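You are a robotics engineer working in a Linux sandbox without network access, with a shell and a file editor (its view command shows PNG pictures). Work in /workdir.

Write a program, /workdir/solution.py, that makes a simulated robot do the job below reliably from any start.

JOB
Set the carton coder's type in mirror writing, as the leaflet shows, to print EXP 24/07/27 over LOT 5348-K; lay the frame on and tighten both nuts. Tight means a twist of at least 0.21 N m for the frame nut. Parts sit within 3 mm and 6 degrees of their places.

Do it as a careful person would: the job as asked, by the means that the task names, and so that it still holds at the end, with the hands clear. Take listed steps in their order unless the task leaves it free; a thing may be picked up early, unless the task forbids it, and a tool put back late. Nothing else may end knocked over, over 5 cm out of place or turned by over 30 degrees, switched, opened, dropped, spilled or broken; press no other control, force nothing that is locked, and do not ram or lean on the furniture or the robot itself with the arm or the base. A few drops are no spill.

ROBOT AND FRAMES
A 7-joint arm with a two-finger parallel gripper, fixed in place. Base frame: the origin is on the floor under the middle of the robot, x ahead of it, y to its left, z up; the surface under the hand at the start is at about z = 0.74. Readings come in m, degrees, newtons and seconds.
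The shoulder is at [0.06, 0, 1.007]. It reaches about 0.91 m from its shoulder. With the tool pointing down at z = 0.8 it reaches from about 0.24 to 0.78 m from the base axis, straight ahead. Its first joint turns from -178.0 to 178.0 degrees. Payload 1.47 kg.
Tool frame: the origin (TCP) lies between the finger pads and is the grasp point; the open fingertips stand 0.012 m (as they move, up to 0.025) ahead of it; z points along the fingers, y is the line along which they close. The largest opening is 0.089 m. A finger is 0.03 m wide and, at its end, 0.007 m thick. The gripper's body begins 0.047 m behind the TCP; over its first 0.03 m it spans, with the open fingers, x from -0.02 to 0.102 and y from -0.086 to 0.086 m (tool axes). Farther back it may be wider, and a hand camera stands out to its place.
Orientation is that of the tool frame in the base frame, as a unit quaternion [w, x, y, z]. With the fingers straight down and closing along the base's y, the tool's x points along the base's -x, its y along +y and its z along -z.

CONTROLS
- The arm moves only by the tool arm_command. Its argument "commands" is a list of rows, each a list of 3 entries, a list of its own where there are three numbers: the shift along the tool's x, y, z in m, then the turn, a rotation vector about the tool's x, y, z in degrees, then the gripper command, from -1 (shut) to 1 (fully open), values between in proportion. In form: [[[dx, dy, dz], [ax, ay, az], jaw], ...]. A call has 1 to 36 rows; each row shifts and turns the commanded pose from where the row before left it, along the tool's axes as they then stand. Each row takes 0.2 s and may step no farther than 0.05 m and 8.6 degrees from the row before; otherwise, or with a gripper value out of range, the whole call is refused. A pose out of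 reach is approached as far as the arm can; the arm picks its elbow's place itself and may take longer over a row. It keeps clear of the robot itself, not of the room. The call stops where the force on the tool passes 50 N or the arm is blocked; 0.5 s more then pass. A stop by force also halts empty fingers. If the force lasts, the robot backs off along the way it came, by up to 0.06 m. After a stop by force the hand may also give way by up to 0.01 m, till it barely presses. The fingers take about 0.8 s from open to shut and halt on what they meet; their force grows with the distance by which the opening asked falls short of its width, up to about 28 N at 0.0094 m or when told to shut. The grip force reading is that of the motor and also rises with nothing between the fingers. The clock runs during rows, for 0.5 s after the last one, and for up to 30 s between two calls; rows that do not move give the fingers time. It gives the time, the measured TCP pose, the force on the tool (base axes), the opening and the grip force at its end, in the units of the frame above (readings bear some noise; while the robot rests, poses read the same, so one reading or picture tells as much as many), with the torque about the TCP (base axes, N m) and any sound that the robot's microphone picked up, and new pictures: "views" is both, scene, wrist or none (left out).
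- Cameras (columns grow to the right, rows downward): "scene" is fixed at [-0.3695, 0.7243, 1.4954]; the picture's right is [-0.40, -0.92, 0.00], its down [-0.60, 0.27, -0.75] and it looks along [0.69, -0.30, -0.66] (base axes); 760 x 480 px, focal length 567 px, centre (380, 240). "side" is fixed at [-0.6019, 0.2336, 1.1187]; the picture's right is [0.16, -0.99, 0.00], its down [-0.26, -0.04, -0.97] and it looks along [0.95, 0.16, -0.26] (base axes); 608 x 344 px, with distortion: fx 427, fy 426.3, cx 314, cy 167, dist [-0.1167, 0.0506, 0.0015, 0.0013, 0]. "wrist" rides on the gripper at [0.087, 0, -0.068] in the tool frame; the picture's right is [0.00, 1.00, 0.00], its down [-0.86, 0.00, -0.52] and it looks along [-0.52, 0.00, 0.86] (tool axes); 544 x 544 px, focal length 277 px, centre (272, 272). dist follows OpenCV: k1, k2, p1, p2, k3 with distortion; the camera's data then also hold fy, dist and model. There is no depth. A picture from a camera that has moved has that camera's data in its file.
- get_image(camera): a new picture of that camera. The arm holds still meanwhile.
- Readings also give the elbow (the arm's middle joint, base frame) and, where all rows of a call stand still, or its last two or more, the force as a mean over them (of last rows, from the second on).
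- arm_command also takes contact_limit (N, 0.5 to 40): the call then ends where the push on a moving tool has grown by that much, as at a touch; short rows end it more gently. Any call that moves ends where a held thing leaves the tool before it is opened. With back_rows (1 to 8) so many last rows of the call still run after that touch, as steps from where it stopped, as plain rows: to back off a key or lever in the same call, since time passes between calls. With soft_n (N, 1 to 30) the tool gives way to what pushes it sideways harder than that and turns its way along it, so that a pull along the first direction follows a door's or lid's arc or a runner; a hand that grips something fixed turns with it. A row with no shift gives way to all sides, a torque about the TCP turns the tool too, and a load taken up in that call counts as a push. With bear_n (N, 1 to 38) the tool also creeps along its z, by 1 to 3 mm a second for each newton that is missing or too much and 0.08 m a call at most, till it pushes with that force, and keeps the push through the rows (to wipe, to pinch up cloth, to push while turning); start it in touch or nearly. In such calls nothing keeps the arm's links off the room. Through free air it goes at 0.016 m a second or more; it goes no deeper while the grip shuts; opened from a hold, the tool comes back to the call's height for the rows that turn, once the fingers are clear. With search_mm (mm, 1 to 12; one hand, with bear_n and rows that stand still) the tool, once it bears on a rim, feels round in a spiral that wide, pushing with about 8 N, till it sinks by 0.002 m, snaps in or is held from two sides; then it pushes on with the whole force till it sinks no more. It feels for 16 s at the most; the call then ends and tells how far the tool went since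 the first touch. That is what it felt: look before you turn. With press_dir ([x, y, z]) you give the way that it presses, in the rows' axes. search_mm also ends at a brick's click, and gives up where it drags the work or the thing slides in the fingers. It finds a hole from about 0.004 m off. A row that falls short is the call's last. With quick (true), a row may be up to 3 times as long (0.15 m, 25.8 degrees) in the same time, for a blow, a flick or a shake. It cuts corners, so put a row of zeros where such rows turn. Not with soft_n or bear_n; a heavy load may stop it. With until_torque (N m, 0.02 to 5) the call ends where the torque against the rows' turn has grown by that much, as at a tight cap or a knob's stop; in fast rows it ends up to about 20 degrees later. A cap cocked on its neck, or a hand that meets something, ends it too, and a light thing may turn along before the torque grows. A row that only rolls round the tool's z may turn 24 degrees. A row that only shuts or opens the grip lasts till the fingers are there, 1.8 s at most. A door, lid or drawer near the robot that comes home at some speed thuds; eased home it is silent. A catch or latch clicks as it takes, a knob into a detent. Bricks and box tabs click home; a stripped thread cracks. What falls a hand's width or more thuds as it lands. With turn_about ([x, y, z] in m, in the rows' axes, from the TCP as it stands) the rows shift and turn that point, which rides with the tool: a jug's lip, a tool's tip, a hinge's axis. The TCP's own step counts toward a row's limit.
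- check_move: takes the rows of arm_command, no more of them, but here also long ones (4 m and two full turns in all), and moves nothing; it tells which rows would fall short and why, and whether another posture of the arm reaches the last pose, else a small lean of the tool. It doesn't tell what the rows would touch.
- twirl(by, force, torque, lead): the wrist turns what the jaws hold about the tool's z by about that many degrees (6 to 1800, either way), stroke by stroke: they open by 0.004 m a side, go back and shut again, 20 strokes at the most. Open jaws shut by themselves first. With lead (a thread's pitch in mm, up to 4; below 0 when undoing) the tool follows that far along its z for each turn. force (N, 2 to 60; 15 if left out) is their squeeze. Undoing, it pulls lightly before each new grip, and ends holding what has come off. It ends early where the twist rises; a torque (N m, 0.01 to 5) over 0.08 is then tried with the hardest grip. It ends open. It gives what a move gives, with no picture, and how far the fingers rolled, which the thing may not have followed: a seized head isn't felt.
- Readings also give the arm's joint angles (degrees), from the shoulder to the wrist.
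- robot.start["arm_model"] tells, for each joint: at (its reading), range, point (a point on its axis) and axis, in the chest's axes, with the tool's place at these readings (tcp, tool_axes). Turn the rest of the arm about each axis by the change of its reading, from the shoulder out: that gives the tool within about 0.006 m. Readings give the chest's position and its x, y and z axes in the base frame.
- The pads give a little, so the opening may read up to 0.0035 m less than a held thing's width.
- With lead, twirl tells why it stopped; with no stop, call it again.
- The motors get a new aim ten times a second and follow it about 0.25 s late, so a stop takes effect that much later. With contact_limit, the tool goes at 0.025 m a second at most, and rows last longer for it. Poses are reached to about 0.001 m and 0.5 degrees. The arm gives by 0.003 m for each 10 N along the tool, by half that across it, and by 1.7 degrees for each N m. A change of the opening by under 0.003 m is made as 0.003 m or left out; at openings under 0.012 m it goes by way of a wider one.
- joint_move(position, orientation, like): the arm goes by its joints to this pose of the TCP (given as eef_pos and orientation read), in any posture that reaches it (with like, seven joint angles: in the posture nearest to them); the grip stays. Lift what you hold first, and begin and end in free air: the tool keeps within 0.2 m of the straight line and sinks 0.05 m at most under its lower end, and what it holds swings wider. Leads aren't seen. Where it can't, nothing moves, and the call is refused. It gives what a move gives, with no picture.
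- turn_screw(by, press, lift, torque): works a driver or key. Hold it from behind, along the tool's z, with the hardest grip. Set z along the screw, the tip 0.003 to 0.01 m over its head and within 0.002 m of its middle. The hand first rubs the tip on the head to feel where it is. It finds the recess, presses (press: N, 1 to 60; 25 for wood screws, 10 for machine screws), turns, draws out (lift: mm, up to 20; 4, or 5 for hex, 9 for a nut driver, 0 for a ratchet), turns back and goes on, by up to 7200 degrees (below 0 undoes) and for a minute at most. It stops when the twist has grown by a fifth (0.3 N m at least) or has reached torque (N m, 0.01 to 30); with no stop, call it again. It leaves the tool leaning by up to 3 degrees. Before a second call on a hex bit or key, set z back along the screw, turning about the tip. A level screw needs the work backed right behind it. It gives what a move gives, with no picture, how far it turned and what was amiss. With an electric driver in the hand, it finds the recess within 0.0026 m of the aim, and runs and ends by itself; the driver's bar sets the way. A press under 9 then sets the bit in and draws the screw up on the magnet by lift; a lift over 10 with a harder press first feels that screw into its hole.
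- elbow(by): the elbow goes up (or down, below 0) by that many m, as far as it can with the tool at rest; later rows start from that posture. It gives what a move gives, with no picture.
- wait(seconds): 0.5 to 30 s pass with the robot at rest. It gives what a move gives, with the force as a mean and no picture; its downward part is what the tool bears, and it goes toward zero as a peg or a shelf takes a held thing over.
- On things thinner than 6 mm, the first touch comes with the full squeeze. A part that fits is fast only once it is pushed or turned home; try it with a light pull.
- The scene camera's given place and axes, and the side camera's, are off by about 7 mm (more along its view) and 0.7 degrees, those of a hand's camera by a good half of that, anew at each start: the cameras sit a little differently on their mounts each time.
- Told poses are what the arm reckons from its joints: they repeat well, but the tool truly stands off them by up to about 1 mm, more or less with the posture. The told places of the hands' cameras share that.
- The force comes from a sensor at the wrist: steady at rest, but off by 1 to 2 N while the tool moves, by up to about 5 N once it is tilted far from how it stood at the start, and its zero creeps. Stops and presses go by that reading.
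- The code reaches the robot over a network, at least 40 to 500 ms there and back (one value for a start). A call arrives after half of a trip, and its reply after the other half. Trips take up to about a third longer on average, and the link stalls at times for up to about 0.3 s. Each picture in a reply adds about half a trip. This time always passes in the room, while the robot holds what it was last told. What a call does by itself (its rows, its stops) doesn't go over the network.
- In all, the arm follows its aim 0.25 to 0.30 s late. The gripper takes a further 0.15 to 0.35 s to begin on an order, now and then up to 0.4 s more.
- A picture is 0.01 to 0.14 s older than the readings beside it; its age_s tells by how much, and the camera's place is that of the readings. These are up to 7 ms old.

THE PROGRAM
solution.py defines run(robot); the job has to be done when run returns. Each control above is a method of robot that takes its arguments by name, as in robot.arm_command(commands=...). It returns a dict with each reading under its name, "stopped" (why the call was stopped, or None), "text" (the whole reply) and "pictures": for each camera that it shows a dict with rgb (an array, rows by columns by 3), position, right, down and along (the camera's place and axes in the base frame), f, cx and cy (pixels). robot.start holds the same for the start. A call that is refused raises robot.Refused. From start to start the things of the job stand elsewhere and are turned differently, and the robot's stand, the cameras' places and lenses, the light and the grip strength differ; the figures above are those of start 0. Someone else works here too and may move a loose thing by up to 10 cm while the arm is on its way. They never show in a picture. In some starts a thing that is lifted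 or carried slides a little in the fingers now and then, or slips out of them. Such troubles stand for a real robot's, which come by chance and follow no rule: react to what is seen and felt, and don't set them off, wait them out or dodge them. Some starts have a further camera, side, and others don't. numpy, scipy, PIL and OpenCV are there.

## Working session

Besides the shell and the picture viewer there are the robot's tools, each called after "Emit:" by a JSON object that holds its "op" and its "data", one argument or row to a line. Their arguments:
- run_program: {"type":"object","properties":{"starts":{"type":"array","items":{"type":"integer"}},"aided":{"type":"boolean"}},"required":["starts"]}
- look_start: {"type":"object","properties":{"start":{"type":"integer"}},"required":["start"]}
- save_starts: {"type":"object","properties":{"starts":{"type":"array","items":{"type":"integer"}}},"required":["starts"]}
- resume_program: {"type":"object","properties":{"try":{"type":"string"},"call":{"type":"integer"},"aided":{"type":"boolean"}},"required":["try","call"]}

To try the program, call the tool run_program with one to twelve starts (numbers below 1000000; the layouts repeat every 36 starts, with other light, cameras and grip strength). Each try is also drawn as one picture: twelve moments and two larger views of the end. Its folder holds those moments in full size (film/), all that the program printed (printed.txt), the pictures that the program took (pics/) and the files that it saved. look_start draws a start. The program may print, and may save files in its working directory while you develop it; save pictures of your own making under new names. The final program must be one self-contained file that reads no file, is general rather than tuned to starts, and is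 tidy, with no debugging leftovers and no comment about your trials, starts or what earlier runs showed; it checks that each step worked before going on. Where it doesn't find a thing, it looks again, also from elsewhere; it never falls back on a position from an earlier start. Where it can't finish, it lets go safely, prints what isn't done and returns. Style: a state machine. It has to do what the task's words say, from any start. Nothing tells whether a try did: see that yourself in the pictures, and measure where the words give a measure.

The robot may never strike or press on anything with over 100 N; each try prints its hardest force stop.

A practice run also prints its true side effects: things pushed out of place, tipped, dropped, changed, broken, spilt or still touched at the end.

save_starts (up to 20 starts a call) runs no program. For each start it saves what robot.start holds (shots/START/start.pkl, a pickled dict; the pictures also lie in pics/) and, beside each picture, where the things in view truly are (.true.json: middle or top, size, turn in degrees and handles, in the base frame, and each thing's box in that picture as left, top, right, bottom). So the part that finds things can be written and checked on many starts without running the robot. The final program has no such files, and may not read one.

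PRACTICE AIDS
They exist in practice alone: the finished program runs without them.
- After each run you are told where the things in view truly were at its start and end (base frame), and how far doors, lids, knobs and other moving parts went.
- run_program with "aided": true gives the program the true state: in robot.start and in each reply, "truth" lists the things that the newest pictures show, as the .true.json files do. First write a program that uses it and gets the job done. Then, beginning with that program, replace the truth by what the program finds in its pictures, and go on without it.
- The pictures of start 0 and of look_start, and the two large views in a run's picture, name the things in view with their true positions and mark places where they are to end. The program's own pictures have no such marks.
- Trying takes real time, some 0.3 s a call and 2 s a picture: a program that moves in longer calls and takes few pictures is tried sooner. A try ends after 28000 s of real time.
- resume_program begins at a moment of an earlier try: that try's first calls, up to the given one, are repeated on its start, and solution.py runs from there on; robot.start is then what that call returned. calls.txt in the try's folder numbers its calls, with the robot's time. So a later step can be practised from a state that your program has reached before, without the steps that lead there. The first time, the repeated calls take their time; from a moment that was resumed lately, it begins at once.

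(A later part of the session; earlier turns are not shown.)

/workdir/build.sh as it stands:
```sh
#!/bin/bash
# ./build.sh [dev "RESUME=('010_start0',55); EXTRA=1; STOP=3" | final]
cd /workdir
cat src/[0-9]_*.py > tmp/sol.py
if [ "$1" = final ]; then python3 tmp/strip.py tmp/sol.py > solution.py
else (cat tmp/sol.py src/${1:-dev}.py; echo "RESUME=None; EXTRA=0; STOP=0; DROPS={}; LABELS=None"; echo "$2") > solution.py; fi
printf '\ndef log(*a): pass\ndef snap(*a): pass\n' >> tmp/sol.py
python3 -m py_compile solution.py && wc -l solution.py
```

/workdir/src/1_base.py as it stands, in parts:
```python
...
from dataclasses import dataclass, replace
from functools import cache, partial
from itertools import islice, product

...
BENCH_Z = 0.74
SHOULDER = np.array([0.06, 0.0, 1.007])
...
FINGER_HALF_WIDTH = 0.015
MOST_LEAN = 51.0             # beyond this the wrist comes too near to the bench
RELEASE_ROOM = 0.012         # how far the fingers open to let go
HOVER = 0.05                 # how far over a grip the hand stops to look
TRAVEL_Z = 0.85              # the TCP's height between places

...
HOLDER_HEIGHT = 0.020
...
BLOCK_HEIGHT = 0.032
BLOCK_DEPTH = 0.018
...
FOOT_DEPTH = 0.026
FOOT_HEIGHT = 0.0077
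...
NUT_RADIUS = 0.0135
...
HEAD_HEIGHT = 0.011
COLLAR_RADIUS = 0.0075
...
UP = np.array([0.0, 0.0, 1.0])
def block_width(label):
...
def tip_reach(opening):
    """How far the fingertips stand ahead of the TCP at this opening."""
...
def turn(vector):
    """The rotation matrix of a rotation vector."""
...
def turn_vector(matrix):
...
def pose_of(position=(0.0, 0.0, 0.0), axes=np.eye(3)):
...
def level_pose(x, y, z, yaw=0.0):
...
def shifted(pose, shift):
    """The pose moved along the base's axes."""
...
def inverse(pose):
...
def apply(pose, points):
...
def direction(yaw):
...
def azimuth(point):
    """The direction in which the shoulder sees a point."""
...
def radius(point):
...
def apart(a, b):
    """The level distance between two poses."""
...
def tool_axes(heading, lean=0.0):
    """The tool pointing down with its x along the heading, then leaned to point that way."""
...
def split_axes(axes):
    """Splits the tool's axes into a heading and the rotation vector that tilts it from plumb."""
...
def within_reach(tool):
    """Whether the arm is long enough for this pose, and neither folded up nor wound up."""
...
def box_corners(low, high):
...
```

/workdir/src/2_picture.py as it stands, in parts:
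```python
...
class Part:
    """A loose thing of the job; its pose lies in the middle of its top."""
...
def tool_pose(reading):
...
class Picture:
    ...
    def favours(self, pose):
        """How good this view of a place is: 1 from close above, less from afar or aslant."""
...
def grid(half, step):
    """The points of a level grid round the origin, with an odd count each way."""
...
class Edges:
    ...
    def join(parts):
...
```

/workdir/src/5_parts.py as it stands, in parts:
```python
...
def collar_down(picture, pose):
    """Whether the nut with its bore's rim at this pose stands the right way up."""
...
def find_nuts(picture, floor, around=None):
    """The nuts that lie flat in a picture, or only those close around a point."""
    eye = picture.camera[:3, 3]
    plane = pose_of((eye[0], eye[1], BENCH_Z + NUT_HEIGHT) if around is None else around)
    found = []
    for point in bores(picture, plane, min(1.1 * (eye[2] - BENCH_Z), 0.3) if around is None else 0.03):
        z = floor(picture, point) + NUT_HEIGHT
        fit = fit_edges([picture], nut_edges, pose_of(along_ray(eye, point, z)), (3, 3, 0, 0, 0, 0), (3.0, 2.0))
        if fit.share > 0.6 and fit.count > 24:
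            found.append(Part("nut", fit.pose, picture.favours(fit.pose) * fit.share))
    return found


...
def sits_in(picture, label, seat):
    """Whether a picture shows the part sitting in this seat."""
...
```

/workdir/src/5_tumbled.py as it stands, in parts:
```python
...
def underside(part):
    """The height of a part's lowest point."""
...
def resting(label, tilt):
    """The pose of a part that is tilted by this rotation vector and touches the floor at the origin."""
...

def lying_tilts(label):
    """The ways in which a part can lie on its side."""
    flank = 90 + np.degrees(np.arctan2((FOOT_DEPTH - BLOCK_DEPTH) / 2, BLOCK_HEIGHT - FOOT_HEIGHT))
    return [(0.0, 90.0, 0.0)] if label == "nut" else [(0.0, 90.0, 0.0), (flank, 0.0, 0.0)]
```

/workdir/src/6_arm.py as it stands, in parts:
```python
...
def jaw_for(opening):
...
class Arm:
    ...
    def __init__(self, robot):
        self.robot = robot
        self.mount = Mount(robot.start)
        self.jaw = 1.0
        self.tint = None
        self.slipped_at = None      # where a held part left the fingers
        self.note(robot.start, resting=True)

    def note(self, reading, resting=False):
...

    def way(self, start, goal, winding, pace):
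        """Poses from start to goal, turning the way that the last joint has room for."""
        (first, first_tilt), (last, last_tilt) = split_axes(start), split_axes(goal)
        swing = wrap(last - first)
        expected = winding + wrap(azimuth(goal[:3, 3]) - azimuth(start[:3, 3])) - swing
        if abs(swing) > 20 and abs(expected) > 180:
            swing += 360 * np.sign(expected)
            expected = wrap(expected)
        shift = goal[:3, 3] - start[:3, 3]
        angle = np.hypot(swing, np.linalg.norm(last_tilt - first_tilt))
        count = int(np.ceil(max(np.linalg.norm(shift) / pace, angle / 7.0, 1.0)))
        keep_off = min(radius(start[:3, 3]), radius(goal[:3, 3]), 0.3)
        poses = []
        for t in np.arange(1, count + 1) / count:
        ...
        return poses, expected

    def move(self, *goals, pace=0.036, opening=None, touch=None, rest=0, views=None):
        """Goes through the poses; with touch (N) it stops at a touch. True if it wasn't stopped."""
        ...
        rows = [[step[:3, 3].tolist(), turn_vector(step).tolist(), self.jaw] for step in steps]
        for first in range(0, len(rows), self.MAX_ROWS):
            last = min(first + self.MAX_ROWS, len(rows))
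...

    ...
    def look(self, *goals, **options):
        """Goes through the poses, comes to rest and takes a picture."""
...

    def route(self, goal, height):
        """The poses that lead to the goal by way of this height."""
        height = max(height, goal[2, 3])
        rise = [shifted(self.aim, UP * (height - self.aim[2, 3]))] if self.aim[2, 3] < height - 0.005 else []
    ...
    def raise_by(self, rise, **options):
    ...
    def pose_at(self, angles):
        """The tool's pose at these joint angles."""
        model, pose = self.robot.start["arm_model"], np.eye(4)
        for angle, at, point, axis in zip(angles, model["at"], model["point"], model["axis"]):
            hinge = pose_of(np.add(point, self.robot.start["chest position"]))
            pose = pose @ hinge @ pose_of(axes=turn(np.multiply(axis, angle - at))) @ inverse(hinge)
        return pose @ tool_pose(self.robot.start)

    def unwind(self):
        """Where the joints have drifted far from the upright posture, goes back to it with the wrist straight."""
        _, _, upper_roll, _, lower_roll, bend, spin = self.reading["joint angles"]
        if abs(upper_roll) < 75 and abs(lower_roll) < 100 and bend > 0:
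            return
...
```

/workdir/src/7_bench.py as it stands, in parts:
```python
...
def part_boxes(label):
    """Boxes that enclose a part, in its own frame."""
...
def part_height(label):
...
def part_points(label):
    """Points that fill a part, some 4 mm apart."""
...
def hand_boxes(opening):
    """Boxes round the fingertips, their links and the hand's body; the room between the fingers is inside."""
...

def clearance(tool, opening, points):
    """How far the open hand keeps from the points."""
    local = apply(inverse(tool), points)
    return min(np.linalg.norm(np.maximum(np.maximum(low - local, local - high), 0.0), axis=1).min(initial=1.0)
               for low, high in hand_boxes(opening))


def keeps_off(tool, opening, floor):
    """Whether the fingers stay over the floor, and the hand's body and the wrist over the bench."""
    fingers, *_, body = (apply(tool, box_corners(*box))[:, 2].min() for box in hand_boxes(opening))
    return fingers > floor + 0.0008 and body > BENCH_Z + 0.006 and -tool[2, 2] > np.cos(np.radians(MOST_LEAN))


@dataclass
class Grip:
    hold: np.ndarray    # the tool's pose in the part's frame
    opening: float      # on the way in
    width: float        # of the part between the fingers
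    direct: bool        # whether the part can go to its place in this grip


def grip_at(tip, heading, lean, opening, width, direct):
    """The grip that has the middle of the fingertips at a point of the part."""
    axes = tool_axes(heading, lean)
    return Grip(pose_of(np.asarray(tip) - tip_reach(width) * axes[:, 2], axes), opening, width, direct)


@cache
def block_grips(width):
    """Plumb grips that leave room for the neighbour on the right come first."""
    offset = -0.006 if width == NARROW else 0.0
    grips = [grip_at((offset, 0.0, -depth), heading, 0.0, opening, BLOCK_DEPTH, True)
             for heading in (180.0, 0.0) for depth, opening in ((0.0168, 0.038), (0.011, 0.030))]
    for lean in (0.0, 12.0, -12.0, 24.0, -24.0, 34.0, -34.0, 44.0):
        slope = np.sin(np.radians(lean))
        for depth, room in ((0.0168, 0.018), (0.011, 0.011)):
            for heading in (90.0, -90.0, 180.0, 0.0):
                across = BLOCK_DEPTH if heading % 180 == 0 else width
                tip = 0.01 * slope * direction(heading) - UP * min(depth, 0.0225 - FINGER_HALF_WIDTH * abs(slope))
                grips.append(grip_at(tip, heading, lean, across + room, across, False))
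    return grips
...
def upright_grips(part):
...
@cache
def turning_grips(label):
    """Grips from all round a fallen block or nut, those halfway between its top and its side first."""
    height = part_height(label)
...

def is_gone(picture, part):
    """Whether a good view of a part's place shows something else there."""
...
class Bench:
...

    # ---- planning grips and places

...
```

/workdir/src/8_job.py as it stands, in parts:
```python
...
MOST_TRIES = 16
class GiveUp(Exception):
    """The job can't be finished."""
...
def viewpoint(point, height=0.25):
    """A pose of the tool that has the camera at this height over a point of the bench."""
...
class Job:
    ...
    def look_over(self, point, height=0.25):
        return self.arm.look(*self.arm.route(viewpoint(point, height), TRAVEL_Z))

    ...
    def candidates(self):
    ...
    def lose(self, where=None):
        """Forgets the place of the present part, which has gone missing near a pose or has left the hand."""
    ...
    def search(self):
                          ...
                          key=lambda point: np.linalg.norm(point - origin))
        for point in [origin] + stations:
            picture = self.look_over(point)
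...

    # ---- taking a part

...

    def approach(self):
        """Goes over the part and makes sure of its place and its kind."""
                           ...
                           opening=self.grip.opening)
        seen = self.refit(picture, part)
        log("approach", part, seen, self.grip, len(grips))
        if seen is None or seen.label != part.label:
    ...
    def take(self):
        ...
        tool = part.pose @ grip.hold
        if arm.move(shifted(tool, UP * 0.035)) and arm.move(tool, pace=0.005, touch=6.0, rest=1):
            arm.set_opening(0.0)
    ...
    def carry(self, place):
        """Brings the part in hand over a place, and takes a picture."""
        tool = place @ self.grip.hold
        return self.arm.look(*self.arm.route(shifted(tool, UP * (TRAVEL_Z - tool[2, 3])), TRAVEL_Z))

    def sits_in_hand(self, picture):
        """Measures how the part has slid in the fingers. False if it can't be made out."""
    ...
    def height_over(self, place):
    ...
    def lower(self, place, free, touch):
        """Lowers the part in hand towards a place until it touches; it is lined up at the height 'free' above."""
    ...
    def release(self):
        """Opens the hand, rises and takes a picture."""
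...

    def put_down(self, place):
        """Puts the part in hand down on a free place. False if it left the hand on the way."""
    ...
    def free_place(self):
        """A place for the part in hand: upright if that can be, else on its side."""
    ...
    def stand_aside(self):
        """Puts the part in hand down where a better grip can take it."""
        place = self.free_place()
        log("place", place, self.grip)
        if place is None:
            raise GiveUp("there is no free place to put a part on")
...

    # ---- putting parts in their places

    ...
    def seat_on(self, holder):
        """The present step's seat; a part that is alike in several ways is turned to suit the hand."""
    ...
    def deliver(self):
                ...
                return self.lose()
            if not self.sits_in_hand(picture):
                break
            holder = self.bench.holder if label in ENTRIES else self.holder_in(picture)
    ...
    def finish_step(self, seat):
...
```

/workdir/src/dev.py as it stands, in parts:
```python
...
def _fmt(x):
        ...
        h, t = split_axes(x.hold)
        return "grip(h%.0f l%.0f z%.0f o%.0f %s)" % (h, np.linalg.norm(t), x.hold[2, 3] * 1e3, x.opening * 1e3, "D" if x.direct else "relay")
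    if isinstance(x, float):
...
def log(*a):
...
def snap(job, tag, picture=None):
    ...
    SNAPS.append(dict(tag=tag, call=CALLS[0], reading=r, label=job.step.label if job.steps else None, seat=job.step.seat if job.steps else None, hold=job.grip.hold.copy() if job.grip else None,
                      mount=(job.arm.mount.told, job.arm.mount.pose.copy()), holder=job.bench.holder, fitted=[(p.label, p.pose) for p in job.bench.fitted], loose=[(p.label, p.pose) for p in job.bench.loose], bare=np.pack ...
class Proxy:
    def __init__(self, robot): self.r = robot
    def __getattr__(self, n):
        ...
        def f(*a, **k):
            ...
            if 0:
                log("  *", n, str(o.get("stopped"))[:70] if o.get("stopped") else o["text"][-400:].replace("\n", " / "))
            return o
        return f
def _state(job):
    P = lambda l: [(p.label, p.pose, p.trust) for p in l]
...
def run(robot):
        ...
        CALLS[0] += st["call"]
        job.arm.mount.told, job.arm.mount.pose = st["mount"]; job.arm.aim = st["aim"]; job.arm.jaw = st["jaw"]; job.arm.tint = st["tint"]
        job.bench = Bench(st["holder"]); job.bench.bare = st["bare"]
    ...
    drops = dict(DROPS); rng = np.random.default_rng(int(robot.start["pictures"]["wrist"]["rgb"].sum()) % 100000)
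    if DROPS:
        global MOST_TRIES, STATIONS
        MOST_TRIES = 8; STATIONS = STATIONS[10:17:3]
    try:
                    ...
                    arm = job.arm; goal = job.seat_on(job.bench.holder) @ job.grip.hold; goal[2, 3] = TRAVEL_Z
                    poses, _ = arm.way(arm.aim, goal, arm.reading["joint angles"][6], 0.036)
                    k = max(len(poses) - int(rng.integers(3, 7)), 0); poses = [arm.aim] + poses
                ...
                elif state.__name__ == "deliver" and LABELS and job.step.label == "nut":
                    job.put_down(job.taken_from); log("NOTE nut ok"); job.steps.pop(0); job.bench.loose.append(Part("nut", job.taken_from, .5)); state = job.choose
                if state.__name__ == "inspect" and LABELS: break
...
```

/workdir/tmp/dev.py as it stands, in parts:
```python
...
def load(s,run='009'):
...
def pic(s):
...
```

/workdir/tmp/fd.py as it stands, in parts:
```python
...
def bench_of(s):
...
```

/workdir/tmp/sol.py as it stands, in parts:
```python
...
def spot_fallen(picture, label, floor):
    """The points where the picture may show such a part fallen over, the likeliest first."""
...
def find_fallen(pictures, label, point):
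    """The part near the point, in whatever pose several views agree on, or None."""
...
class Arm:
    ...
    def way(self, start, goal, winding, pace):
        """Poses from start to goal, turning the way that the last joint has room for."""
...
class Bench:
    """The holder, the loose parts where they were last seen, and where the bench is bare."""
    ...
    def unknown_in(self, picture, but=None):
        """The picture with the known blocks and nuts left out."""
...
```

```bash
cd /workdir; cp -r src tmp/src_ctx5; python3 - <<'E'
import re
p='src/7_bench.py'; s=open(p).read()

# ---- clearance, keeps_off, Grip
a=s.index('def clearance('); b=s.index('def grip_at(')
s=s[:a]+'''def clearance(tool, opening, points):
    """How far the open hand keeps from the points; below zero, the more of them it would meet."""
    local = apply(inverse(tool), points)
    gaps = np.min([np.linalg.norm(np.maximum(np.maximum(low - local, local - high), 0.0), axis=1)
                   for low, high in hand_boxes(opening)], axis=0)
    return gaps.min(initial=1.0) - 1e-4 * (gaps == 0).sum()


@dataclass
class Grip:
    hold: np.ndarray            # the tool's pose in the part's frame
    opening: float              # on the way in
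    width: float                # of the part between the fingers
    direct: bool                # whether the part can go to its seat in this grip
    firmness: float = 1.0       # 1 where the pads cover enough of the part
    place: np.ndarray = None    # where to put the part first, if it can't go to its seat


def keeps_off(grip, pose, floor):
    """Whether, with the part at this pose, the fingers stay over the floor and the rest of the hand over the bench."""
    tool = pose @ grip.hold
    if -tool[2, 2] < np.cos(np.radians(MOST_LEAN)):
        return False
    shut, opened, body = (apply(tool, box_corners(*box))[:, 2].min() for box in (
        hand_boxes(grip.width)[0], hand_boxes(grip.opening)[0], hand_boxes(grip.opening)[-1]))
    return min(shut, opened) > floor + 0.0008 and body > BENCH_Z + 0.006


def rooms(grips, pose, floor, obstacles):
    """Yields each of the grips that the arm can take on a part at this pose, with the room that the hand then has."""
    for grip in grips:
        tool = pose @ grip.hold
        if keeps_off(grip, pose, floor) and within_reach(tool) and within_reach(shifted(tool, UP * HOVER)):
            yield grip, clearance(tool, grip.opening, obstacles)


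def allows(grips, pose, floor, obstacles, least=ENOUGH_ROOM):
    return any(room > least for _, room in rooms(grips, pose, floor, obstacles))


'''+s[b:]

# ---- generic grips
a=s.index('@cache\ndef turning_grips'); b=s.index('def is_gone(')
s=s[:a]+'''def pinches(label):
    """The pairs of faces to take a part by: their middle's pose with y across them, their distance, their half size."""
    if label == "nut":
        return [(level_pose(0, 0, -HEAD_HEIGHT / 2, yaw), 2 * NUT_RADIUS, (0.0, HEAD_HEIGHT / 2))
                for yaw in range(0, 180, 30)]
    half, body = block_width(label) / 2, BLOCK_HEIGHT - FOOT_HEIGHT
    return [(level_pose(0, 0, -BLOCK_HEIGHT / 2, 90), 2 * half, (BLOCK_DEPTH / 2, BLOCK_HEIGHT / 2)),
            (pose_of(-UP * body / 2), BLOCK_DEPTH, (half, body / 2)),
            (pose_of(-UP * (body + FOOT_HEIGHT / 2)), FOOT_DEPTH, (half, FOOT_HEIGHT / 2)),
            (pose_of(-UP * BLOCK_HEIGHT / 2, turn((90, 0, 0))), BLOCK_HEIGHT, (half, BLOCK_DEPTH / 2))]


def under_pad(points, margin):
    """For points in a frame at the middle of the fingertips, whether the fingers lie beside them."""
    return (abs(points[..., 0]) < FINGER_HALF_WIDTH + margin) & (points[..., 2] < margin)


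@cache
def turning_grips(label):
    """Grips from all round a block or nut."""
    grips = []
    tips = np.array([(x, 0.0, z) for x in (0, 0.005, -0.005, 0.01, -0.01, 0.014, -0.014)
                     for z in (0.012, 0.008, 0.004, 0.001, -0.002, -0.005)])
    for (middle, width, half), heading, lean in product(pinches(label), (0, 180), np.arange(0.0, 360.0, 7.5)):
        hand = middle @ pose_of(axes=tool_axes(heading, lean))
        face = apply(inverse(hand) @ middle, grid(half, 0.001).reshape(-1, 3)[:, (0, 2, 1)])
        points = apply(inverse(hand), part_points(label))
        jutting = points[abs(points[:, 1]) > width / 2 + 0.002]
        firmness = under_pad(face - tips[:, None], -0.0015).sum(axis=1) / min(0.8 * len(face), 260)
        fit = (firmness > 0.4) & ~under_pad(jutting - tips[:, None], 0.002).any(axis=1)
        grips += [Grip(hand @ pose_of(tip - UP * tip_reach(width)), width + 0.011, width, False, min(share, 1.0))
                  for tip, share in zip(tips[fit], firmness[fit])]
    return grips


def standing_poses(label, grip):
    """A part stood upright, then tilted about the fingers' line by no more than it would drop back from."""
    hinge = grip.hold[:3, 1]
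    half = COLLAR_RADIUS if label == "nut" else block_width(label) / 2 if abs(hinge[1]) > 0.7 else FOOT_DEPTH / 2
    limit = np.degrees(np.arctan2(half, part_height(label) * (0.6 if label == "nut" else 0.5))) - 13
    tilts = [angle * hinge for angle in (0, 6, -6, 12, -12, 18, -18, 25, -25) if abs(angle) < limit]
    return [resting(label, tilt) for tilt in tilts if -(turn(tilt) @ grip.hold[:3, 2])[2] > np.cos(np.radians(MOST_LEAN))]


@cache
def lying_poses(label):
    """A part on its side, then the poses from which it would drop that way."""
    flank = 90 + np.degrees(np.arctan2((FOOT_DEPTH - BLOCK_DEPTH) / 2, BLOCK_HEIGHT - FOOT_HEIGHT))
    tilts = [90 * direction(yaw) for yaw in range(0, 360, 30)] if label == "nut" else \\
        [angle * direction(yaw) for angle, yaw in ((90, 90), (90, 270), (flank, 0), (flank, 180))]
    return [shifted(resting(label, tilt * share), UP * drop)
            for drop in (0.0, 0.005) for share in (1.0, 0.88, 1.12) for tilt in tilts]


@cache
def righting_grips(label):
    """The firm grips in which a part can be stood up on the holder."""
    top = pose_of(UP * (BENCH_Z + HOLDER_HEIGHT))
    return [grip for grip in turning_grips(label) if grip.firmness > 0.5
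            and any(keeps_off(grip, top @ pose, top[2, 3]) for pose in standing_poses(label, grip))]


'''+s[b:]

# ---- planner
a=s.index('    # ---- planning grips and places')
s=s[:a]+'''    def obstacles(self, part, around):
        """Points of all but this part that stands near a pose."""
        things = [Part("holder", self.holder, 1.0)] + self.fitted + [p for p in self.loose if p is not part]
        clutter, boxes = self.cells[~self.bare] + UP * 0.010, part_boxes(part.label)
        own, margin = apply(inverse(part.pose), clutter), 0.009 if underside(part) < BENCH_Z + 0.002 else 0.05
        beyond = (own < np.min(boxes, axis=(0, 1)) - margin) | (own > np.max(boxes, axis=(0, 1)) + margin)
        points = np.vstack([apply(thing.pose, part_points(thing.label)) for thing in things] + [clutter[beyond.any(axis=1)]])
        return points[np.linalg.norm(points[:, :2] - around[:2, 3], axis=1) < 0.18]

    def spots(self):
        """Free places to put a part down on: the ends of the holder, and the most open places of the bench."""
        spots = [self.deck @ level_pose(x, y, 0.0) for y in (-0.033, 0.033) for x in (-0.119, 0.119)]
        room = cv2.distanceTransform(np.uint8(self.bare), cv2.DIST_L2, 5) * 0.003
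        room[abs(np.linalg.norm(self.cells[..., :2] - SHOULDER[:2], axis=-1) - 0.46) > 0.16] = 0.0
        for _ in range(4):
            middle = self.cells[np.unravel_index(room.argmax(), room.shape)]
            if room.max() > 0.035:
                spots.append(pose_of(middle))
            room[np.linalg.norm(self.cells - middle, axis=-1) < 0.06] = 0.0
        taken = np.vstack([apply(part.pose, part_points(part.label)) for part in self.loose] + [SHOULDER])
        return [spot for spot in spots if np.linalg.norm(taken - spot[:3, 3], axis=1).min() > 0.028]


class Planner:
    """Finds grips for a part, and places where it can be put down to be taken anew."""

    def __init__(self, bench, part):
        self.bench, self.part, self.label = bench, part, part.label

    @cached_property
    def spots(self):
        return [(spot, self.bench.obstacles(self.part, spot)) for spot in self.bench.spots()]

    def grips(self):
        """Yields the grips that are worth trying, the best first; those that aren't direct come with a place."""
        part = self.part
        options = list(rooms(upright_grips(part) if part.upright or self.label == "frame" else turning_grips(self.label),
                             part.pose, underside(part), self.bench.obstacles(part, part.pose)))
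        if not part.upright:
            options.sort(key=lambda option: (part.pose @ option[0].hold)[2, 2] - option[0].firmness)
        roomy = [grip for grip, room in options if room > ENOUGH_ROOM]
        tight = [grip for grip, room in sorted(options, key=lambda option: -option[1]) if room <= ENOUGH_ROOM]
        for grips, places in product((roomy, tight), (self.standing_places, self.lying_places)):
            yield from islice(self.with_places(grips, places), 12)

    @staticmethod
    def with_places(grips, places):
        """Yields the grips with places for them, one grip for each attitude of the hand."""
        used = set()
        for grip in grips:
            attitude = grip.hold[:3, :3].round(2).tobytes()
            if grip.direct:
                yield grip
            elif attitude not in used:
                for place in islice(places(grip), 2):
                    used.add(attitude)
                    yield replace(grip, place=place)

    def places(self, grip, poses, spots, heading):
        """Yields, for each spot, the turns of it and of a pose in which the hand can let go of the part there.

        Turns that bring heading(pose) near to the direction from the robot come first.
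        """
        letting_go = replace(grip, opening=grip.width + RELEASE_ROOM)
        for pose, (spot, obstacles) in product(poses, spots):
            if keeps_off(letting_go, spot @ pose, spot[2, 3]):
                turns = (level_pose(*spot[:3, 3], azimuth(spot[:3, 3]) - heading(pose) + swing)
                         for swing in (0, 30, -30, 60, -60, 90, -90, 135, -135))
                yield ((turned, turned @ pose, obstacles) for turned in turns
                       if allows([letting_go], turned @ pose, spot[2, 3], obstacles, 0.0015))

    def standing_places(self, grip):
        """Yields poses to stand the part up in, such that a plumb hand can take it from there."""
        for options in self.places(grip, standing_poses(self.label, grip), self.spots,
                                   lambda pose: split_axes(pose @ grip.hold)[0]):
            for spot, place, obstacles in options:
                stood = Part(self.label, shifted(spot, UP * part_height(self.label)), 0.0)
                if allows([other for other in upright_grips(stood) if other.direct], stood.pose, spot[2, 3], obstacles):
                    yield place
                    break

    def lying_places(self, grip):
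        """Yields poses to lay the part on the bench in, such that another grip can stand it up."""
        spots = [(spot, obstacles) for spot, obstacles in self.spots if spot[2, 3] < BENCH_Z + 0.01]
        for options in self.places(grip, lying_poses(self.label), spots,
                                   lambda pose: np.degrees(np.arctan2(-pose[1, 2], -pose[0, 2]))):
            for spot, place, obstacles in options:
                if allows(righting_grips(self.label), place, spot[2, 3], obstacles):
                    yield place
                    break
'''
open(p,'w').write(s)

p='src/5_tumbled.py'; s=open(p).read()
s=s[:s.index('\n\ndef lying_tilts')]
open(p,'w').write(s)
p='src/1_base.py'; s=open(p).read()
s=s.replace("from functools import cache, partial","from functools import cache, cached_property, partial")
s=s.replace("MOST_LEAN = 51.0             # beyond this the wrist comes too near to the bench\nRELEASE_ROOM = 0.012         # how far the fingers open to let go\nHOVER = 0.05                 # how far over a grip the hand stops to look\nTRAVEL_Z = 0.85              # the TCP's height between places",
"MOST_LEAN = 53.0            # beyond this the wrist comes too near to the bench\nENOUGH_ROOM = 0.0035        # between the hand and other things\nRELEASE_ROOM = 0.012        # how far the fingers open to let go\nHOVER = 0.05                # how far over a grip the hand stops to look\nTRAVEL_Z = 0.85             # the TCP's height between places")
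open(p,'w').write(s)
E
tail -5 src/5_tumbled.py; cat tmp/t7.py; cat tmp/fd.py; cat tmp/t9.py; python3 -c "
import pickle;s=pickle.load(open('/workdir/shots/0/start.pkl','rb'));print(s['arm_model'])"
```

```text
def resting(label, tilt):
    """The pose of a part that is tilted by this rotation vector and touches the floor at the origin."""
    pose = pose_of(axes=turn(tilt))
    x, y, _ = apply(pose, middle_of(label))
    return shifted(pose, (-x, -y, -underside(Part(label, pose, 0.0))))
from dev import *
st=pickle.load(open('/workdir/runs/016_start40/states.pkl','rb'))[3]
b=Bench(st['holder']); b.bare=st['bare']; b.loose=[Part(*p) for p in st['loose']]; b.fitted=[Part(*p) for p in st['fitted']]
print([ (apply(inverse(b.holder),s[:3,3])*1e3).round().tolist() for s in b.spots()])
def g(x):
    h,t=split_axes(x); return 'l%.0f'%np.linalg.norm(t)
for label,tilts in (('/',lying_tilts('/')+[(180,0,0)]),('EXP',lying_tilts('/')+[(180,0,0)]),('nut',lying_tilts('nut'))):
  for tilt in tilts:
    out=[]; t=time.time()
    for x,y,z in ((-0.12,0.032,0),(0.0,-0.12,-0.02)):
      for yaw in (0,100,200,290):
        part=Part(label,b.holder@level_pose(x,y,z,yaw)@resting(label,tilt),0)
        G=b.grips_for(part)
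        if not G: out.append('NONE'); continue
        p=b.standing_place(label,G[0]); k='up'
        if p is None: p=b.lying_place(label,G[0]); k='lie'
        out.append('%s>%s %s%.0f'%(g(part.pose@G[0].hold),g(p@G[0].hold),k,np.degrees(np.arccos(min(p[2,2],1)))))
    print(label,np.round(tilt),'|'.join(out),'t%.1f'%((time.time()-t)/8))
from dev import *
def bench_of(s):
    b=Bench(s['holder']); b.bare=np.unpackbits(s['bare'])[:b.bare.size].reshape(b.bare.shape).astype(bool)
    b.loose=[Part(l,p,.5) for l,p in s['loose']]; b.fitted=[Part(l,p,1) for l,p in s['fitted']]
    return b
def cases(runs):
    for run in runs:
        S=snaps(run)
        for i,s in enumerate(S):
            if s['tag']=='search': yield run,s
from fd import *
import sol
C=pickle.load(open('fallen.pkl','rb'))
L=[]; sol.log=lambda *a: L.append(a)
ims=[]
for k in map(int,sys.argv[1].split(',')):
    c=C[k]; b=bench_of(c['T'][0]); P=[b.unknown_in(pic(s)) for s in c['T']]
    label=c['label']; t=time.time()
    spots=spot_fallen(P[0],label,b.floor)
    pt=min(spots,key=lambda q:np.linalg.norm(q[:2]-c['pt'][:2]),default=None)
    if pt is None or np.linalg.norm(pt[:2]-c['pt'][:2])>0.04: print(k,'no spot',len(spots)); continue
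    t1=time.time(); L.clear()
    f=find_fallen(P,label,pt); _,pose,share,count,rank=L[-1]
    print(k,label,'spots %d rank %d'%(len(spots),[q is pt for q in spots].index(True)),'share %.2f n %d start %d tilt %.0f z %.1f'%(share,count,rank,np.degrees(np.arccos(pose[2,2])),(underside(Part(label,pose,0))-.74)*1e3),'t %.1f %.1f'%(t1-t,time.time()-t1),flush=True)
    p=P[1]; im=cv2.resize(u8(p.rgb),None,fx=2,fy=2); model = nut_wire if label == "nut" else partial(block_edges, block_width(label))
    dots(im,p.project(apply(pose,model(pose,p).points)),(0,0,255),2)
    im=crop(cv2.copyMakeBorder(im,100,100,100,100,0),p.project(pt)+50,48,48,2).copy(); cv2.putText(im,'%d %.2f'%(k,share),(2,14),0,0.5,(0,0,255),2); ims.append(im)
sheet(ims,8,sys.argv[2])
{'at': [63.3, -5.87, 1.21, 103.06, 0.12, 82.81, -115.51], 'range': [[-175.0, 175.0], [-116.0, 118.0], [-175.0, 175.0], [-3.0, 181.0], [-175.0, 175.0], [-95.0, 178.0], [-175.0, 175.0]], 'point': [[0.06, 0.0, 0.0], [0.06, 0.0, 0.0], [0.0465, -0.0268, 0.2915], [0.069, 0.0204, 0.2968], [0.2194, 0.3359, 0.3309], [0.2194, 0.3359, 0.3309], [0.2521, 0.4044, 0.2338]], 'axis': [[0.0, 0.0, 1.0], [-0.8934, 0.4494, 0.0], [-0.046, -0.0914, 0.9948], [-0.9026, 0.4305, -0.0022], [0.4273, 0.8954, -0.1252], [-0.9025, 0.4307, -0.0002], [0.0001, -0.0001, -1.0]], 'slides': [False, False, False, False, False, False, False], 'tcp': [0.2522, 0.4044, 0.0841], 'tool_axes': [[-1.0, 0.0, -0.0001], [0.0, 1.0, -0.0001], [0.0001, -0.0001, -1.0]]}
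```

```bash
cd /workdir; python3 - <<'E'
p='src/6_arm.py'; s=open(p).read()
s=s.replace('''    def way(self, start, goal, winding, pace):
        """Poses from start to goal, turning the way that the last joint has room for."""''','''    @staticmethod
    def way(start, goal, winding, pace, stride):
        """Poses from start to goal, turning the way that the last joint has room for."""''')
s=s.replace("angle / 7.0, 1.0)))","angle / stride, 1.0)))")
a=s.index('    def move(self'); b=s.index('        for first in range(0, len(rows)')
s=s[:a]+'''    def path(self, goals, pace, stride=7.0, rest=0):
        """The poses that lead through the goals in steps of that length and angle, and the rows for them."""
        poses, winding = [self.aim], self.reading["joint angles"][6]
        for goal in goals:
            leg, winding = self.way(poses[-1], goal, winding, pace, stride)
            poses += leg
        poses += [poses[-1]] * rest
        steps = [inverse(a) @ b for a, b in zip(poses, poses[1:])]
        return poses, [[step[:3, 3].tolist(), turn_vector(step).tolist(), self.jaw] for step in steps]

    def can_visit(self, *tools):
        """Whether the arm can go down to each of these poses in turn."""
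        goals = [shifted(self.aim, UP * max(TRAVEL_Z - self.aim[2, 3], 0.0))]
        for tool in tools:
            over = shifted(tool, UP * (TRAVEL_Z - tool[2, 3]))
            goals += [over, tool, over]
        try:
            return "fall short" not in self.robot.check_move(commands=self.path(goals, 0.15, 28.0)[1])["text"]
        except self.robot.Refused:
            return False

    def move(self, *goals, pace=0.036, opening=None, touch=None, rest=0, views=None):
        """Goes through the poses; with touch (N) it stops at a touch. True if it wasn't stopped."""
        if opening is not None:
            self.jaw = jaw_for(opening)
        poses, rows = self.path(goals, pace, rest=rest)
'''+s[b:]
s=s.replace('''        model, pose = self.robot.start["arm_model"], np.eye(4)
        for angle, at, point, axis in zip(angles, model["at"], model["point"], model["axis"]):
            hinge = pose_of(np.add(point, self.robot.start["chest position"]))
            pose = pose @ hinge @ pose_of(axes=turn(np.multiply(axis, angle - at))) @ inverse(hinge)
        return pose @ tool_pose(self.robot.start)
''','''        model, pose = self.start["arm_model"], np.eye(4)
        for angle, at, point, axis in zip(angles, model["at"], model["point"], model["axis"]):
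            hinge = pose_of(np.add(point, self.start["chest position"]))
            pose = pose @ hinge @ pose_of(axes=turn(np.multiply(axis, angle - at))) @ inverse(hinge)
        return pose @ tool_pose(self.start)
''')
s=s.replace('''        self.robot = robot
        self.mount''','''        self.robot, self.start = robot, robot.start
        self.mount''')
s=s.replace("if abs(upper_roll) < 75 and abs(lower_roll) < 100 and bend > 0:","if self.holding or abs(upper_roll) < 75 and abs(lower_roll) < 100 and bend > 0:")
s=s.replace('''    def route(self, goal, height):
        """The poses that lead to the goal by way of this height."""
        height = max(height, goal[2, 3])''','''    def route(self, goal):
        """The poses that lead to the goal over everything on the bench."""
        height = max(TRAVEL_Z, goal[2, 3])''')
open(p,'w').write(s)

p='src/8_job.py'; s=open(p).read()
s=s.replace('''        return self.arm.look(*self.arm.route(viewpoint(point, height), TRAVEL_Z))''','''        self.arm.unwind()
        return self.arm.look(*self.arm.route(viewpoint(point, height)))''')
a=s.index('        for point in [origin] + stations:'); b=s.index('    # ---- taking a part')
s=s[:a]+'''        examined = [SHOULDER]
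        for point in [origin] + stations:
            picture = self.look_over(point)
            snap(self, "search", picture)
            seat = bench.holder @ self.step.seat
            if label != "nut" and picture.favours(seat) > 0.3 and sits_in(picture, label, seat):
                return self.finish_step(seat)
            bench.note(picture)
            if len(self.candidates()) < wanted and label != "frame":
                for spot in spot_fallen(bench.unknown_in(picture), label, bench.floor)[:3]:
                    if (np.linalg.norm(np.subtract(examined, spot), axis=1) < 0.015).sum() < 2:
                        examined.append(spot)
                        if self.examine(spot):
                            break
            if len(self.candidates()) >= wanted:
                break
        if not self.candidates():
            raise GiveUp(f"the part '{label}' wasn't found")
        return self.choose

    def examine(self, point):
        """Looks from three sides at what may be a fallen part. True if it is one."""
        above, aside = viewpoint(point, 0.2), 0.08 * direction(azimuth(point) + 90)
        pictures = []
        for shift in (0 * aside, aside, -aside):
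            pictures.append(self.bench.unknown_in(self.arm.look(*self.arm.route(shifted(above, shift)))))
            snap(self, "examine", pictures[-1])
        part = find_fallen(pictures, self.step.label, point)
        self.bench.loose += [part] if part else []
        return part is not None

'''+s[b:]

a=s.index('    def approach(self):'); b=s.index('        seen = self.refit')
s=s[:a]+'''    def choose_grip(self):
        """The best grip that the arm has the reach for; after a miss, the next best."""
        def in_reach(grip):
            return grip.direct or self.arm.can_visit(self.part.pose @ grip.hold, grip.place @ grip.hold)

        grips = list(islice(filter(in_reach, Planner(self.bench, self.part).grips()), self.step.misses + 1))
        if not grips:
            raise GiveUp(f"there is no way to take hold of the part '{self.part.label}'")
        return grips[self.step.misses % len(grips)]

    def approach(self):
        """Goes over the part and makes sure of its place and its kind."""
        arm, part, step = self.arm, self.part, self.step
        step.tries += 1
        if step.tries > MOST_TRIES:
            raise GiveUp(f"the part '{step.label}' couldn't be put in place")
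        arm.unwind()
        self.grip = self.choose_grip()
        picture = arm.look(*arm.route(shifted(part.pose @ self.grip.hold, UP * HOVER)), opening=self.grip.opening)
'''+s[b:]
s=s.replace('log("approach", part, seen, self.grip, len(grips))','log("approach", part, seen, self.grip, self.grip.place, arm.reading["joint angles"])')
s=s.replace('''        if arm.move(shifted(tool, UP * 0.035)) and arm.move(tool, pace=0.005, touch=6.0, rest=1):''','''        back = UP - tool[2, 1] * tool[:3, 1]
        if arm.move(shifted(tool, 0.035 * back / back[2])) and arm.move(tool, pace=0.005, touch=6.0, rest=1):''')
s=s.replace('''        return self.arm.look(*self.arm.route(shifted(tool, UP * (TRAVEL_Z - tool[2, 3])), TRAVEL_Z))
''','''        return self.arm.look(*self.arm.route(shifted(tool, UP * (TRAVEL_Z - tool[2, 3]))))

    def is_over(self, place):
        return self.arm.holding and apart(self.arm.pose, place @ self.grip.hold) < 0.008
''')
a=s.index('    def put_down(self, place):'); b=s.index('    # ---- putting parts in their places')
s=s[:a]+'''    def put_down(self):
        """Puts the part in hand on the first free place that it gets down to, and gives that place."""
        arm = self.arm
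        others = () if self.part.label == "frame" else Planner(self.bench, self.part).standing_places(self.grip)
        for place in chain([] if self.grip.direct else [self.grip.place], islice(others, 2), [self.taken_from]):
            self.carry(place)
            if self.is_over(place):
                self.lower(place, 0.008, 4.0)
            if not arm.holding:
                return None
            if self.is_over(place) and self.height_over(place) < 0.006:
                snap(self, "down", self.release())
                return place
        arm.raise_by(BENCH_Z - arm.aim[2, 3], pace=0.005, touch=4.0)
        self.release()
        return None

    def stand_aside(self):
        """Puts the part in hand down where a better grip can take it."""
        place = self.put_down()
        log("place", place, self.grip, self.arm.reading["joint angles"])
        if place is None:
            return self.lose()
        self.part.pose = place
        self.step.misses = self.step.misses + 1 if place is self.taken_from else 0
        if not self.part.upright:
            return self.lose(place)
        self.bench.loose.append(self.part)
        return self.approach

'''+s[b:]
s=s.replace('''            if not self.sits_in_hand(picture):
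                break''','''            if not self.is_over(self.seat_on(self.bench.holder)) or not self.sits_in_hand(picture):
                break''')
s=s.replace('''            place = self.free_place()
            self.put_down(self.taken_from if place is None else place)
''','''            self.put_down()
''')
open(p,'w').write(s)
p='src/1_base.py'; s=open(p).read()
s=s.replace("from itertools import islice, product","from itertools import chain, islice, product")
open(p,'w').write(s)

p='src/5_parts.py'; s=open(p).read()
s=s.replace("        if fit.share > 0.6 and fit.count > 24:\n            found","        if fit.share > 0.6 and fit.count > 24 and collar_down(picture, fit.pose):\n            found")
open(p,'w').write(s)

p='src/dev.py'; s=open(p).read()
s=s.replace('arm.reading["joint angles"][6], 0.036)','arm.reading["joint angles"][6], 0.036, 7.0)')
s=s.replace('''job.put_down(job.taken_from); log("NOTE nut ok"); job.steps.pop(0); job.bench.loose.append(Part("nut", job.taken_from, .5)); state = job.choose''','''at = job.put_down(); log("NOTE nut ok"); job.steps.pop(0); job.bench.loose.append(Part("nut", at, .5)); state = job.choose''')
s=s.replace('''                if DROPS:
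                    job.bench.loose = [p for p in job.bench.loose if p.upright]; job.steps.pop(0); state = job.choose
''','')
s=s.replace('tint=job.arm.tint)\ndef run','tint=job.arm.tint, start={k: job.arm.start[k] for k in ("arm_model", "chest position", "eef_pos", "orientation")})\ndef run')
s=s.replace('job.arm.tint = st["tint"]','job.arm.tint = st["tint"]; job.arm.start = st.get("start")')
s=s.replace('''            if 0:
                log("  *", n, str(o.get("stopped"))[:70] if o.get("stopped") else o["text"][-400:].replace("\\n", " / "))
''','''            elif "every row is in reach" not in o["text"]:
                log("  ? check", o["text"].replace("\\n", " / ")[:200])
''')
s=s.replace('''"D" if x.direct else "relay")''','''"D" if x.direct else "relay w%.0f f%.2f" % (x.width * 1e3, x.firmness))''')
open(p,'w').write(s)
E
./build.sh dev ""; cat > tmp/t7.py <<'E'
from fd import *
st=pickle.load(open('/workdir/runs/016_start40/states.pkl','rb'))[3]
b=Bench(st['holder']); b.bare=st['bare']; b.loose=[Part(*p) for p in st['loose']]; b.fitted=[Part(*p) for p in st['fitted']]
def g(x):
    h,t=split_axes(x); return '%s%.0f'%('+' if x[2,0]>=0 else '-',np.linalg.norm(t))
for label in ('/','EXP','nut'):
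    t=time.time(); print(label,len(turning_grips(label)),len(righting_grips(label)),time.time()-t)
def show(part):
    t=time.time(); G=next(Planner(b,part).grips(),None)
    if G is None: return 'NONE %.1fs'%(time.time()-t)
    if G.direct: return 'direct'
    p=G.place
    return 'w%.0f f%.1f %s>%s t%.0f z%.0f %.1fs'%(G.width*1e3,G.firmness,g(part.pose@G.hold),g(p@G.hold),np.degrees(np.arccos(min(p[2,2],1))),(underside(Part(part.label,p,0))-.74)*1e3,time.time()-t)
if len(sys.argv)<2:
  for label,tilts in (('/',[(0,90,0),(99.3,0,0),(180,0,0)]),('EXP',[(0,90,0),(99.3,0,0),(180,0,0)]),('nut',[(0,90,0),(180,0,0)])):
    for tilt in tilts:
      for x,y,z in ((-0.12,0.032,0),(0.0,-0.12,-0.02)):
        print(label,np.round(tilt),' | '.join(show(Part(label,b.holder@level_pose(x,y,z,yaw)@resting(label,tilt),0)) for yaw in (0,100,200,290)),flush=True)
else:
  C=pickle.load(open('fallen.pkl','rb'))
  for k,c in enumerate(C):
    b=bench_of(c['T'][0]); P=[b.unknown_in(pic(s)) for s in c['T']]; label=c['label']
    spots=spot_fallen(P[0],label,b.floor)
    pt=min(spots,key=lambda q:np.linalg.norm(q[:2]-c['pt'][:2]),default=None)
    if pt is None or np.linalg.norm(pt[:2]-c['pt'][:2])>0.04: continue
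    f=find_fallen(P,label,pt)
    if f: b.loose.append(f); print(k,label,'tilt %.0f z %.0f r %.2f:'%(np.degrees(np.arccos(f.pose[2,2])),(underside(f)-.74)*1e3,radius(f.pose[:3,3])),show(f),flush=True)
E
cd tmp; python3 t7.py
```

```text
2130 solution.py
/ 9060 1778 1.2725815773010254
EXP 10594 2376 1.7153723239898682
nut 14052 2748 18.609832525253296
/ [ 0 90  0] w18 f0.4 +45>-39 t6 z20 0.8s | w18 f0.9 +0>+11 t79 z0 1.0s | w26 f0.8 +0>+11 t79 z0 1.0s | w26 f0.8 -0>-11 t79 z0 1.0s
/ [ 0 90  0] w18 f0.4 +37>-41 t12 z20 0.8s | w18 f0.9 +0>+11 t79 z0 1.0s | w18 f0.4 +37>-41 t12 z20 0.8s | w18 f0.4 +37>-41 t12 z20 0.7s
/ [99.  0.  0.] w15 f0.8 +32>-42 t25 z20 0.9s | w15 f1.0 -24>+50 t25 z20 1.5s | w15 f1.0 -2>-2 t99 z0 0.9s | w15 f1.0 -24>+50 t25 z20 1.4s
/ [99.  0.  0.] w15 f1.0 +32>-42 t25 z20 0.9s | w15 f1.0 +32>-42 t25 z20 1.4s | w15 f1.0 -2>-2 t99 z0 1.0s | w15 f1.0 +32>-42 t25 z20 1.3s
/ [180   0   0] w26 f1.0 -30>+49 t101 z5 2.6s | w15 f1.0 -23>+46 t111 z5 3.1s | w26 f1.0 -30>+49 t101 z5 2.7s | w15 f1.0 -23>+46 t111 z5 2.9s
/ [180   0   0] w15 f1.0 -23>+46 t111 z5 2.9s | w15 f1.0 -23>+46 t111 z5 3.1s | w15 f1.0 +30>-39 t111 z5 3.0s | w15 f1.0 -23>+46 t111 z5 3.1s
EXP [ 0 90  0] w18 f1.0 +15>-50 t25 z20 3.2s | w26 f0.6 -15>+50 t25 z20 3.0s | w26 f0.7 -22>+42 t25 z20 2.9s | w26 f0.7 +30>-35 t25 z20 3.2s
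EXP [ 0 90  0] w18 f1.0 +15>-50 t25 z20 3.1s | w18 f1.0 -15>+50 t25 z20 3.3s | w18 f1.0 +15>-50 t25 z20 3.0s | w18 f1.0 +15>-50 t25 z20 2.9s
EXP [99.  0.  0.] w34 f1.0 +32>-42 t25 z20 1.2s | w34 f0.8 +32>-42 t25 z20 1.6s | w34 f1.0 -2>-2 t99 z0 1.2s | w34 f1.0 -24>+50 t25 z20 1.4s
EXP [99.  0.  0.] w34 f1.0 +32>-42 t25 z20 1.2s | w34 f1.0 +32>-42 t25 z20 1.6s | w34 f1.0 -2>-2 t99 z0 1.5s | w34 f1.0 +32>-42 t25 z20 1.5s
EXP [180   0   0] w26 f1.0 -30>+49 t101 z0 2.5s | w34 f1.0 -23>+46 t111 z5 2.9s | w26 f1.0 -30>+49 t101 z0 2.6s | w34 f1.0 -23>+46 t111 z5 2.9s
EXP [180   0   0] w34 f1.0 -23>+46 t111 z5 2.8s | w34 f1.0 -23>+46 t111 z5 3.0s | w34 f1.0 +38>-31 t111 z0 2.8s | w34 f1.0 -23>+46 t111 z5 3.0s
nut [ 0 90  0] w27 f1.0 +52>-20 t18 z20 1.0s | w27 f1.0 +0>+0 t90 z0 0.6s | w27 f0.5 +52>-20 t18 z20 1.1s | w27 f0.5 +52>-20 t18 z20 0.6s
nut [ 0 90  0] w27 f1.0 +52>-20 t18 z20 1.0s | w27 f1.0 +0>+0 t90 z0 0.5s | w27 f1.0 +52>-20 t18 z20 0.9s | w27 f1.0 +52>-20 t18 z20 0.6s
nut [180   0   0] w27 f0.6 +45>-34 t101 z5 1.3s | w27 f0.6 +45>-34 t101 z5 1.3s | w27 f0.6 +45>-34 t101 z5 1.3s | w27 f0.6 +45>-34 t101 z5 1.4s
nut [180   0   0] w27 f0.6 +45>-34 t101 z5 1.9s | w27 f0.6 +45>-34 t101 z5 1.9s | w27 f0.6 +45>-34 t101 z5 1.9s | w27 f0.6 +45>-34 t101 z5 1.9s
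```

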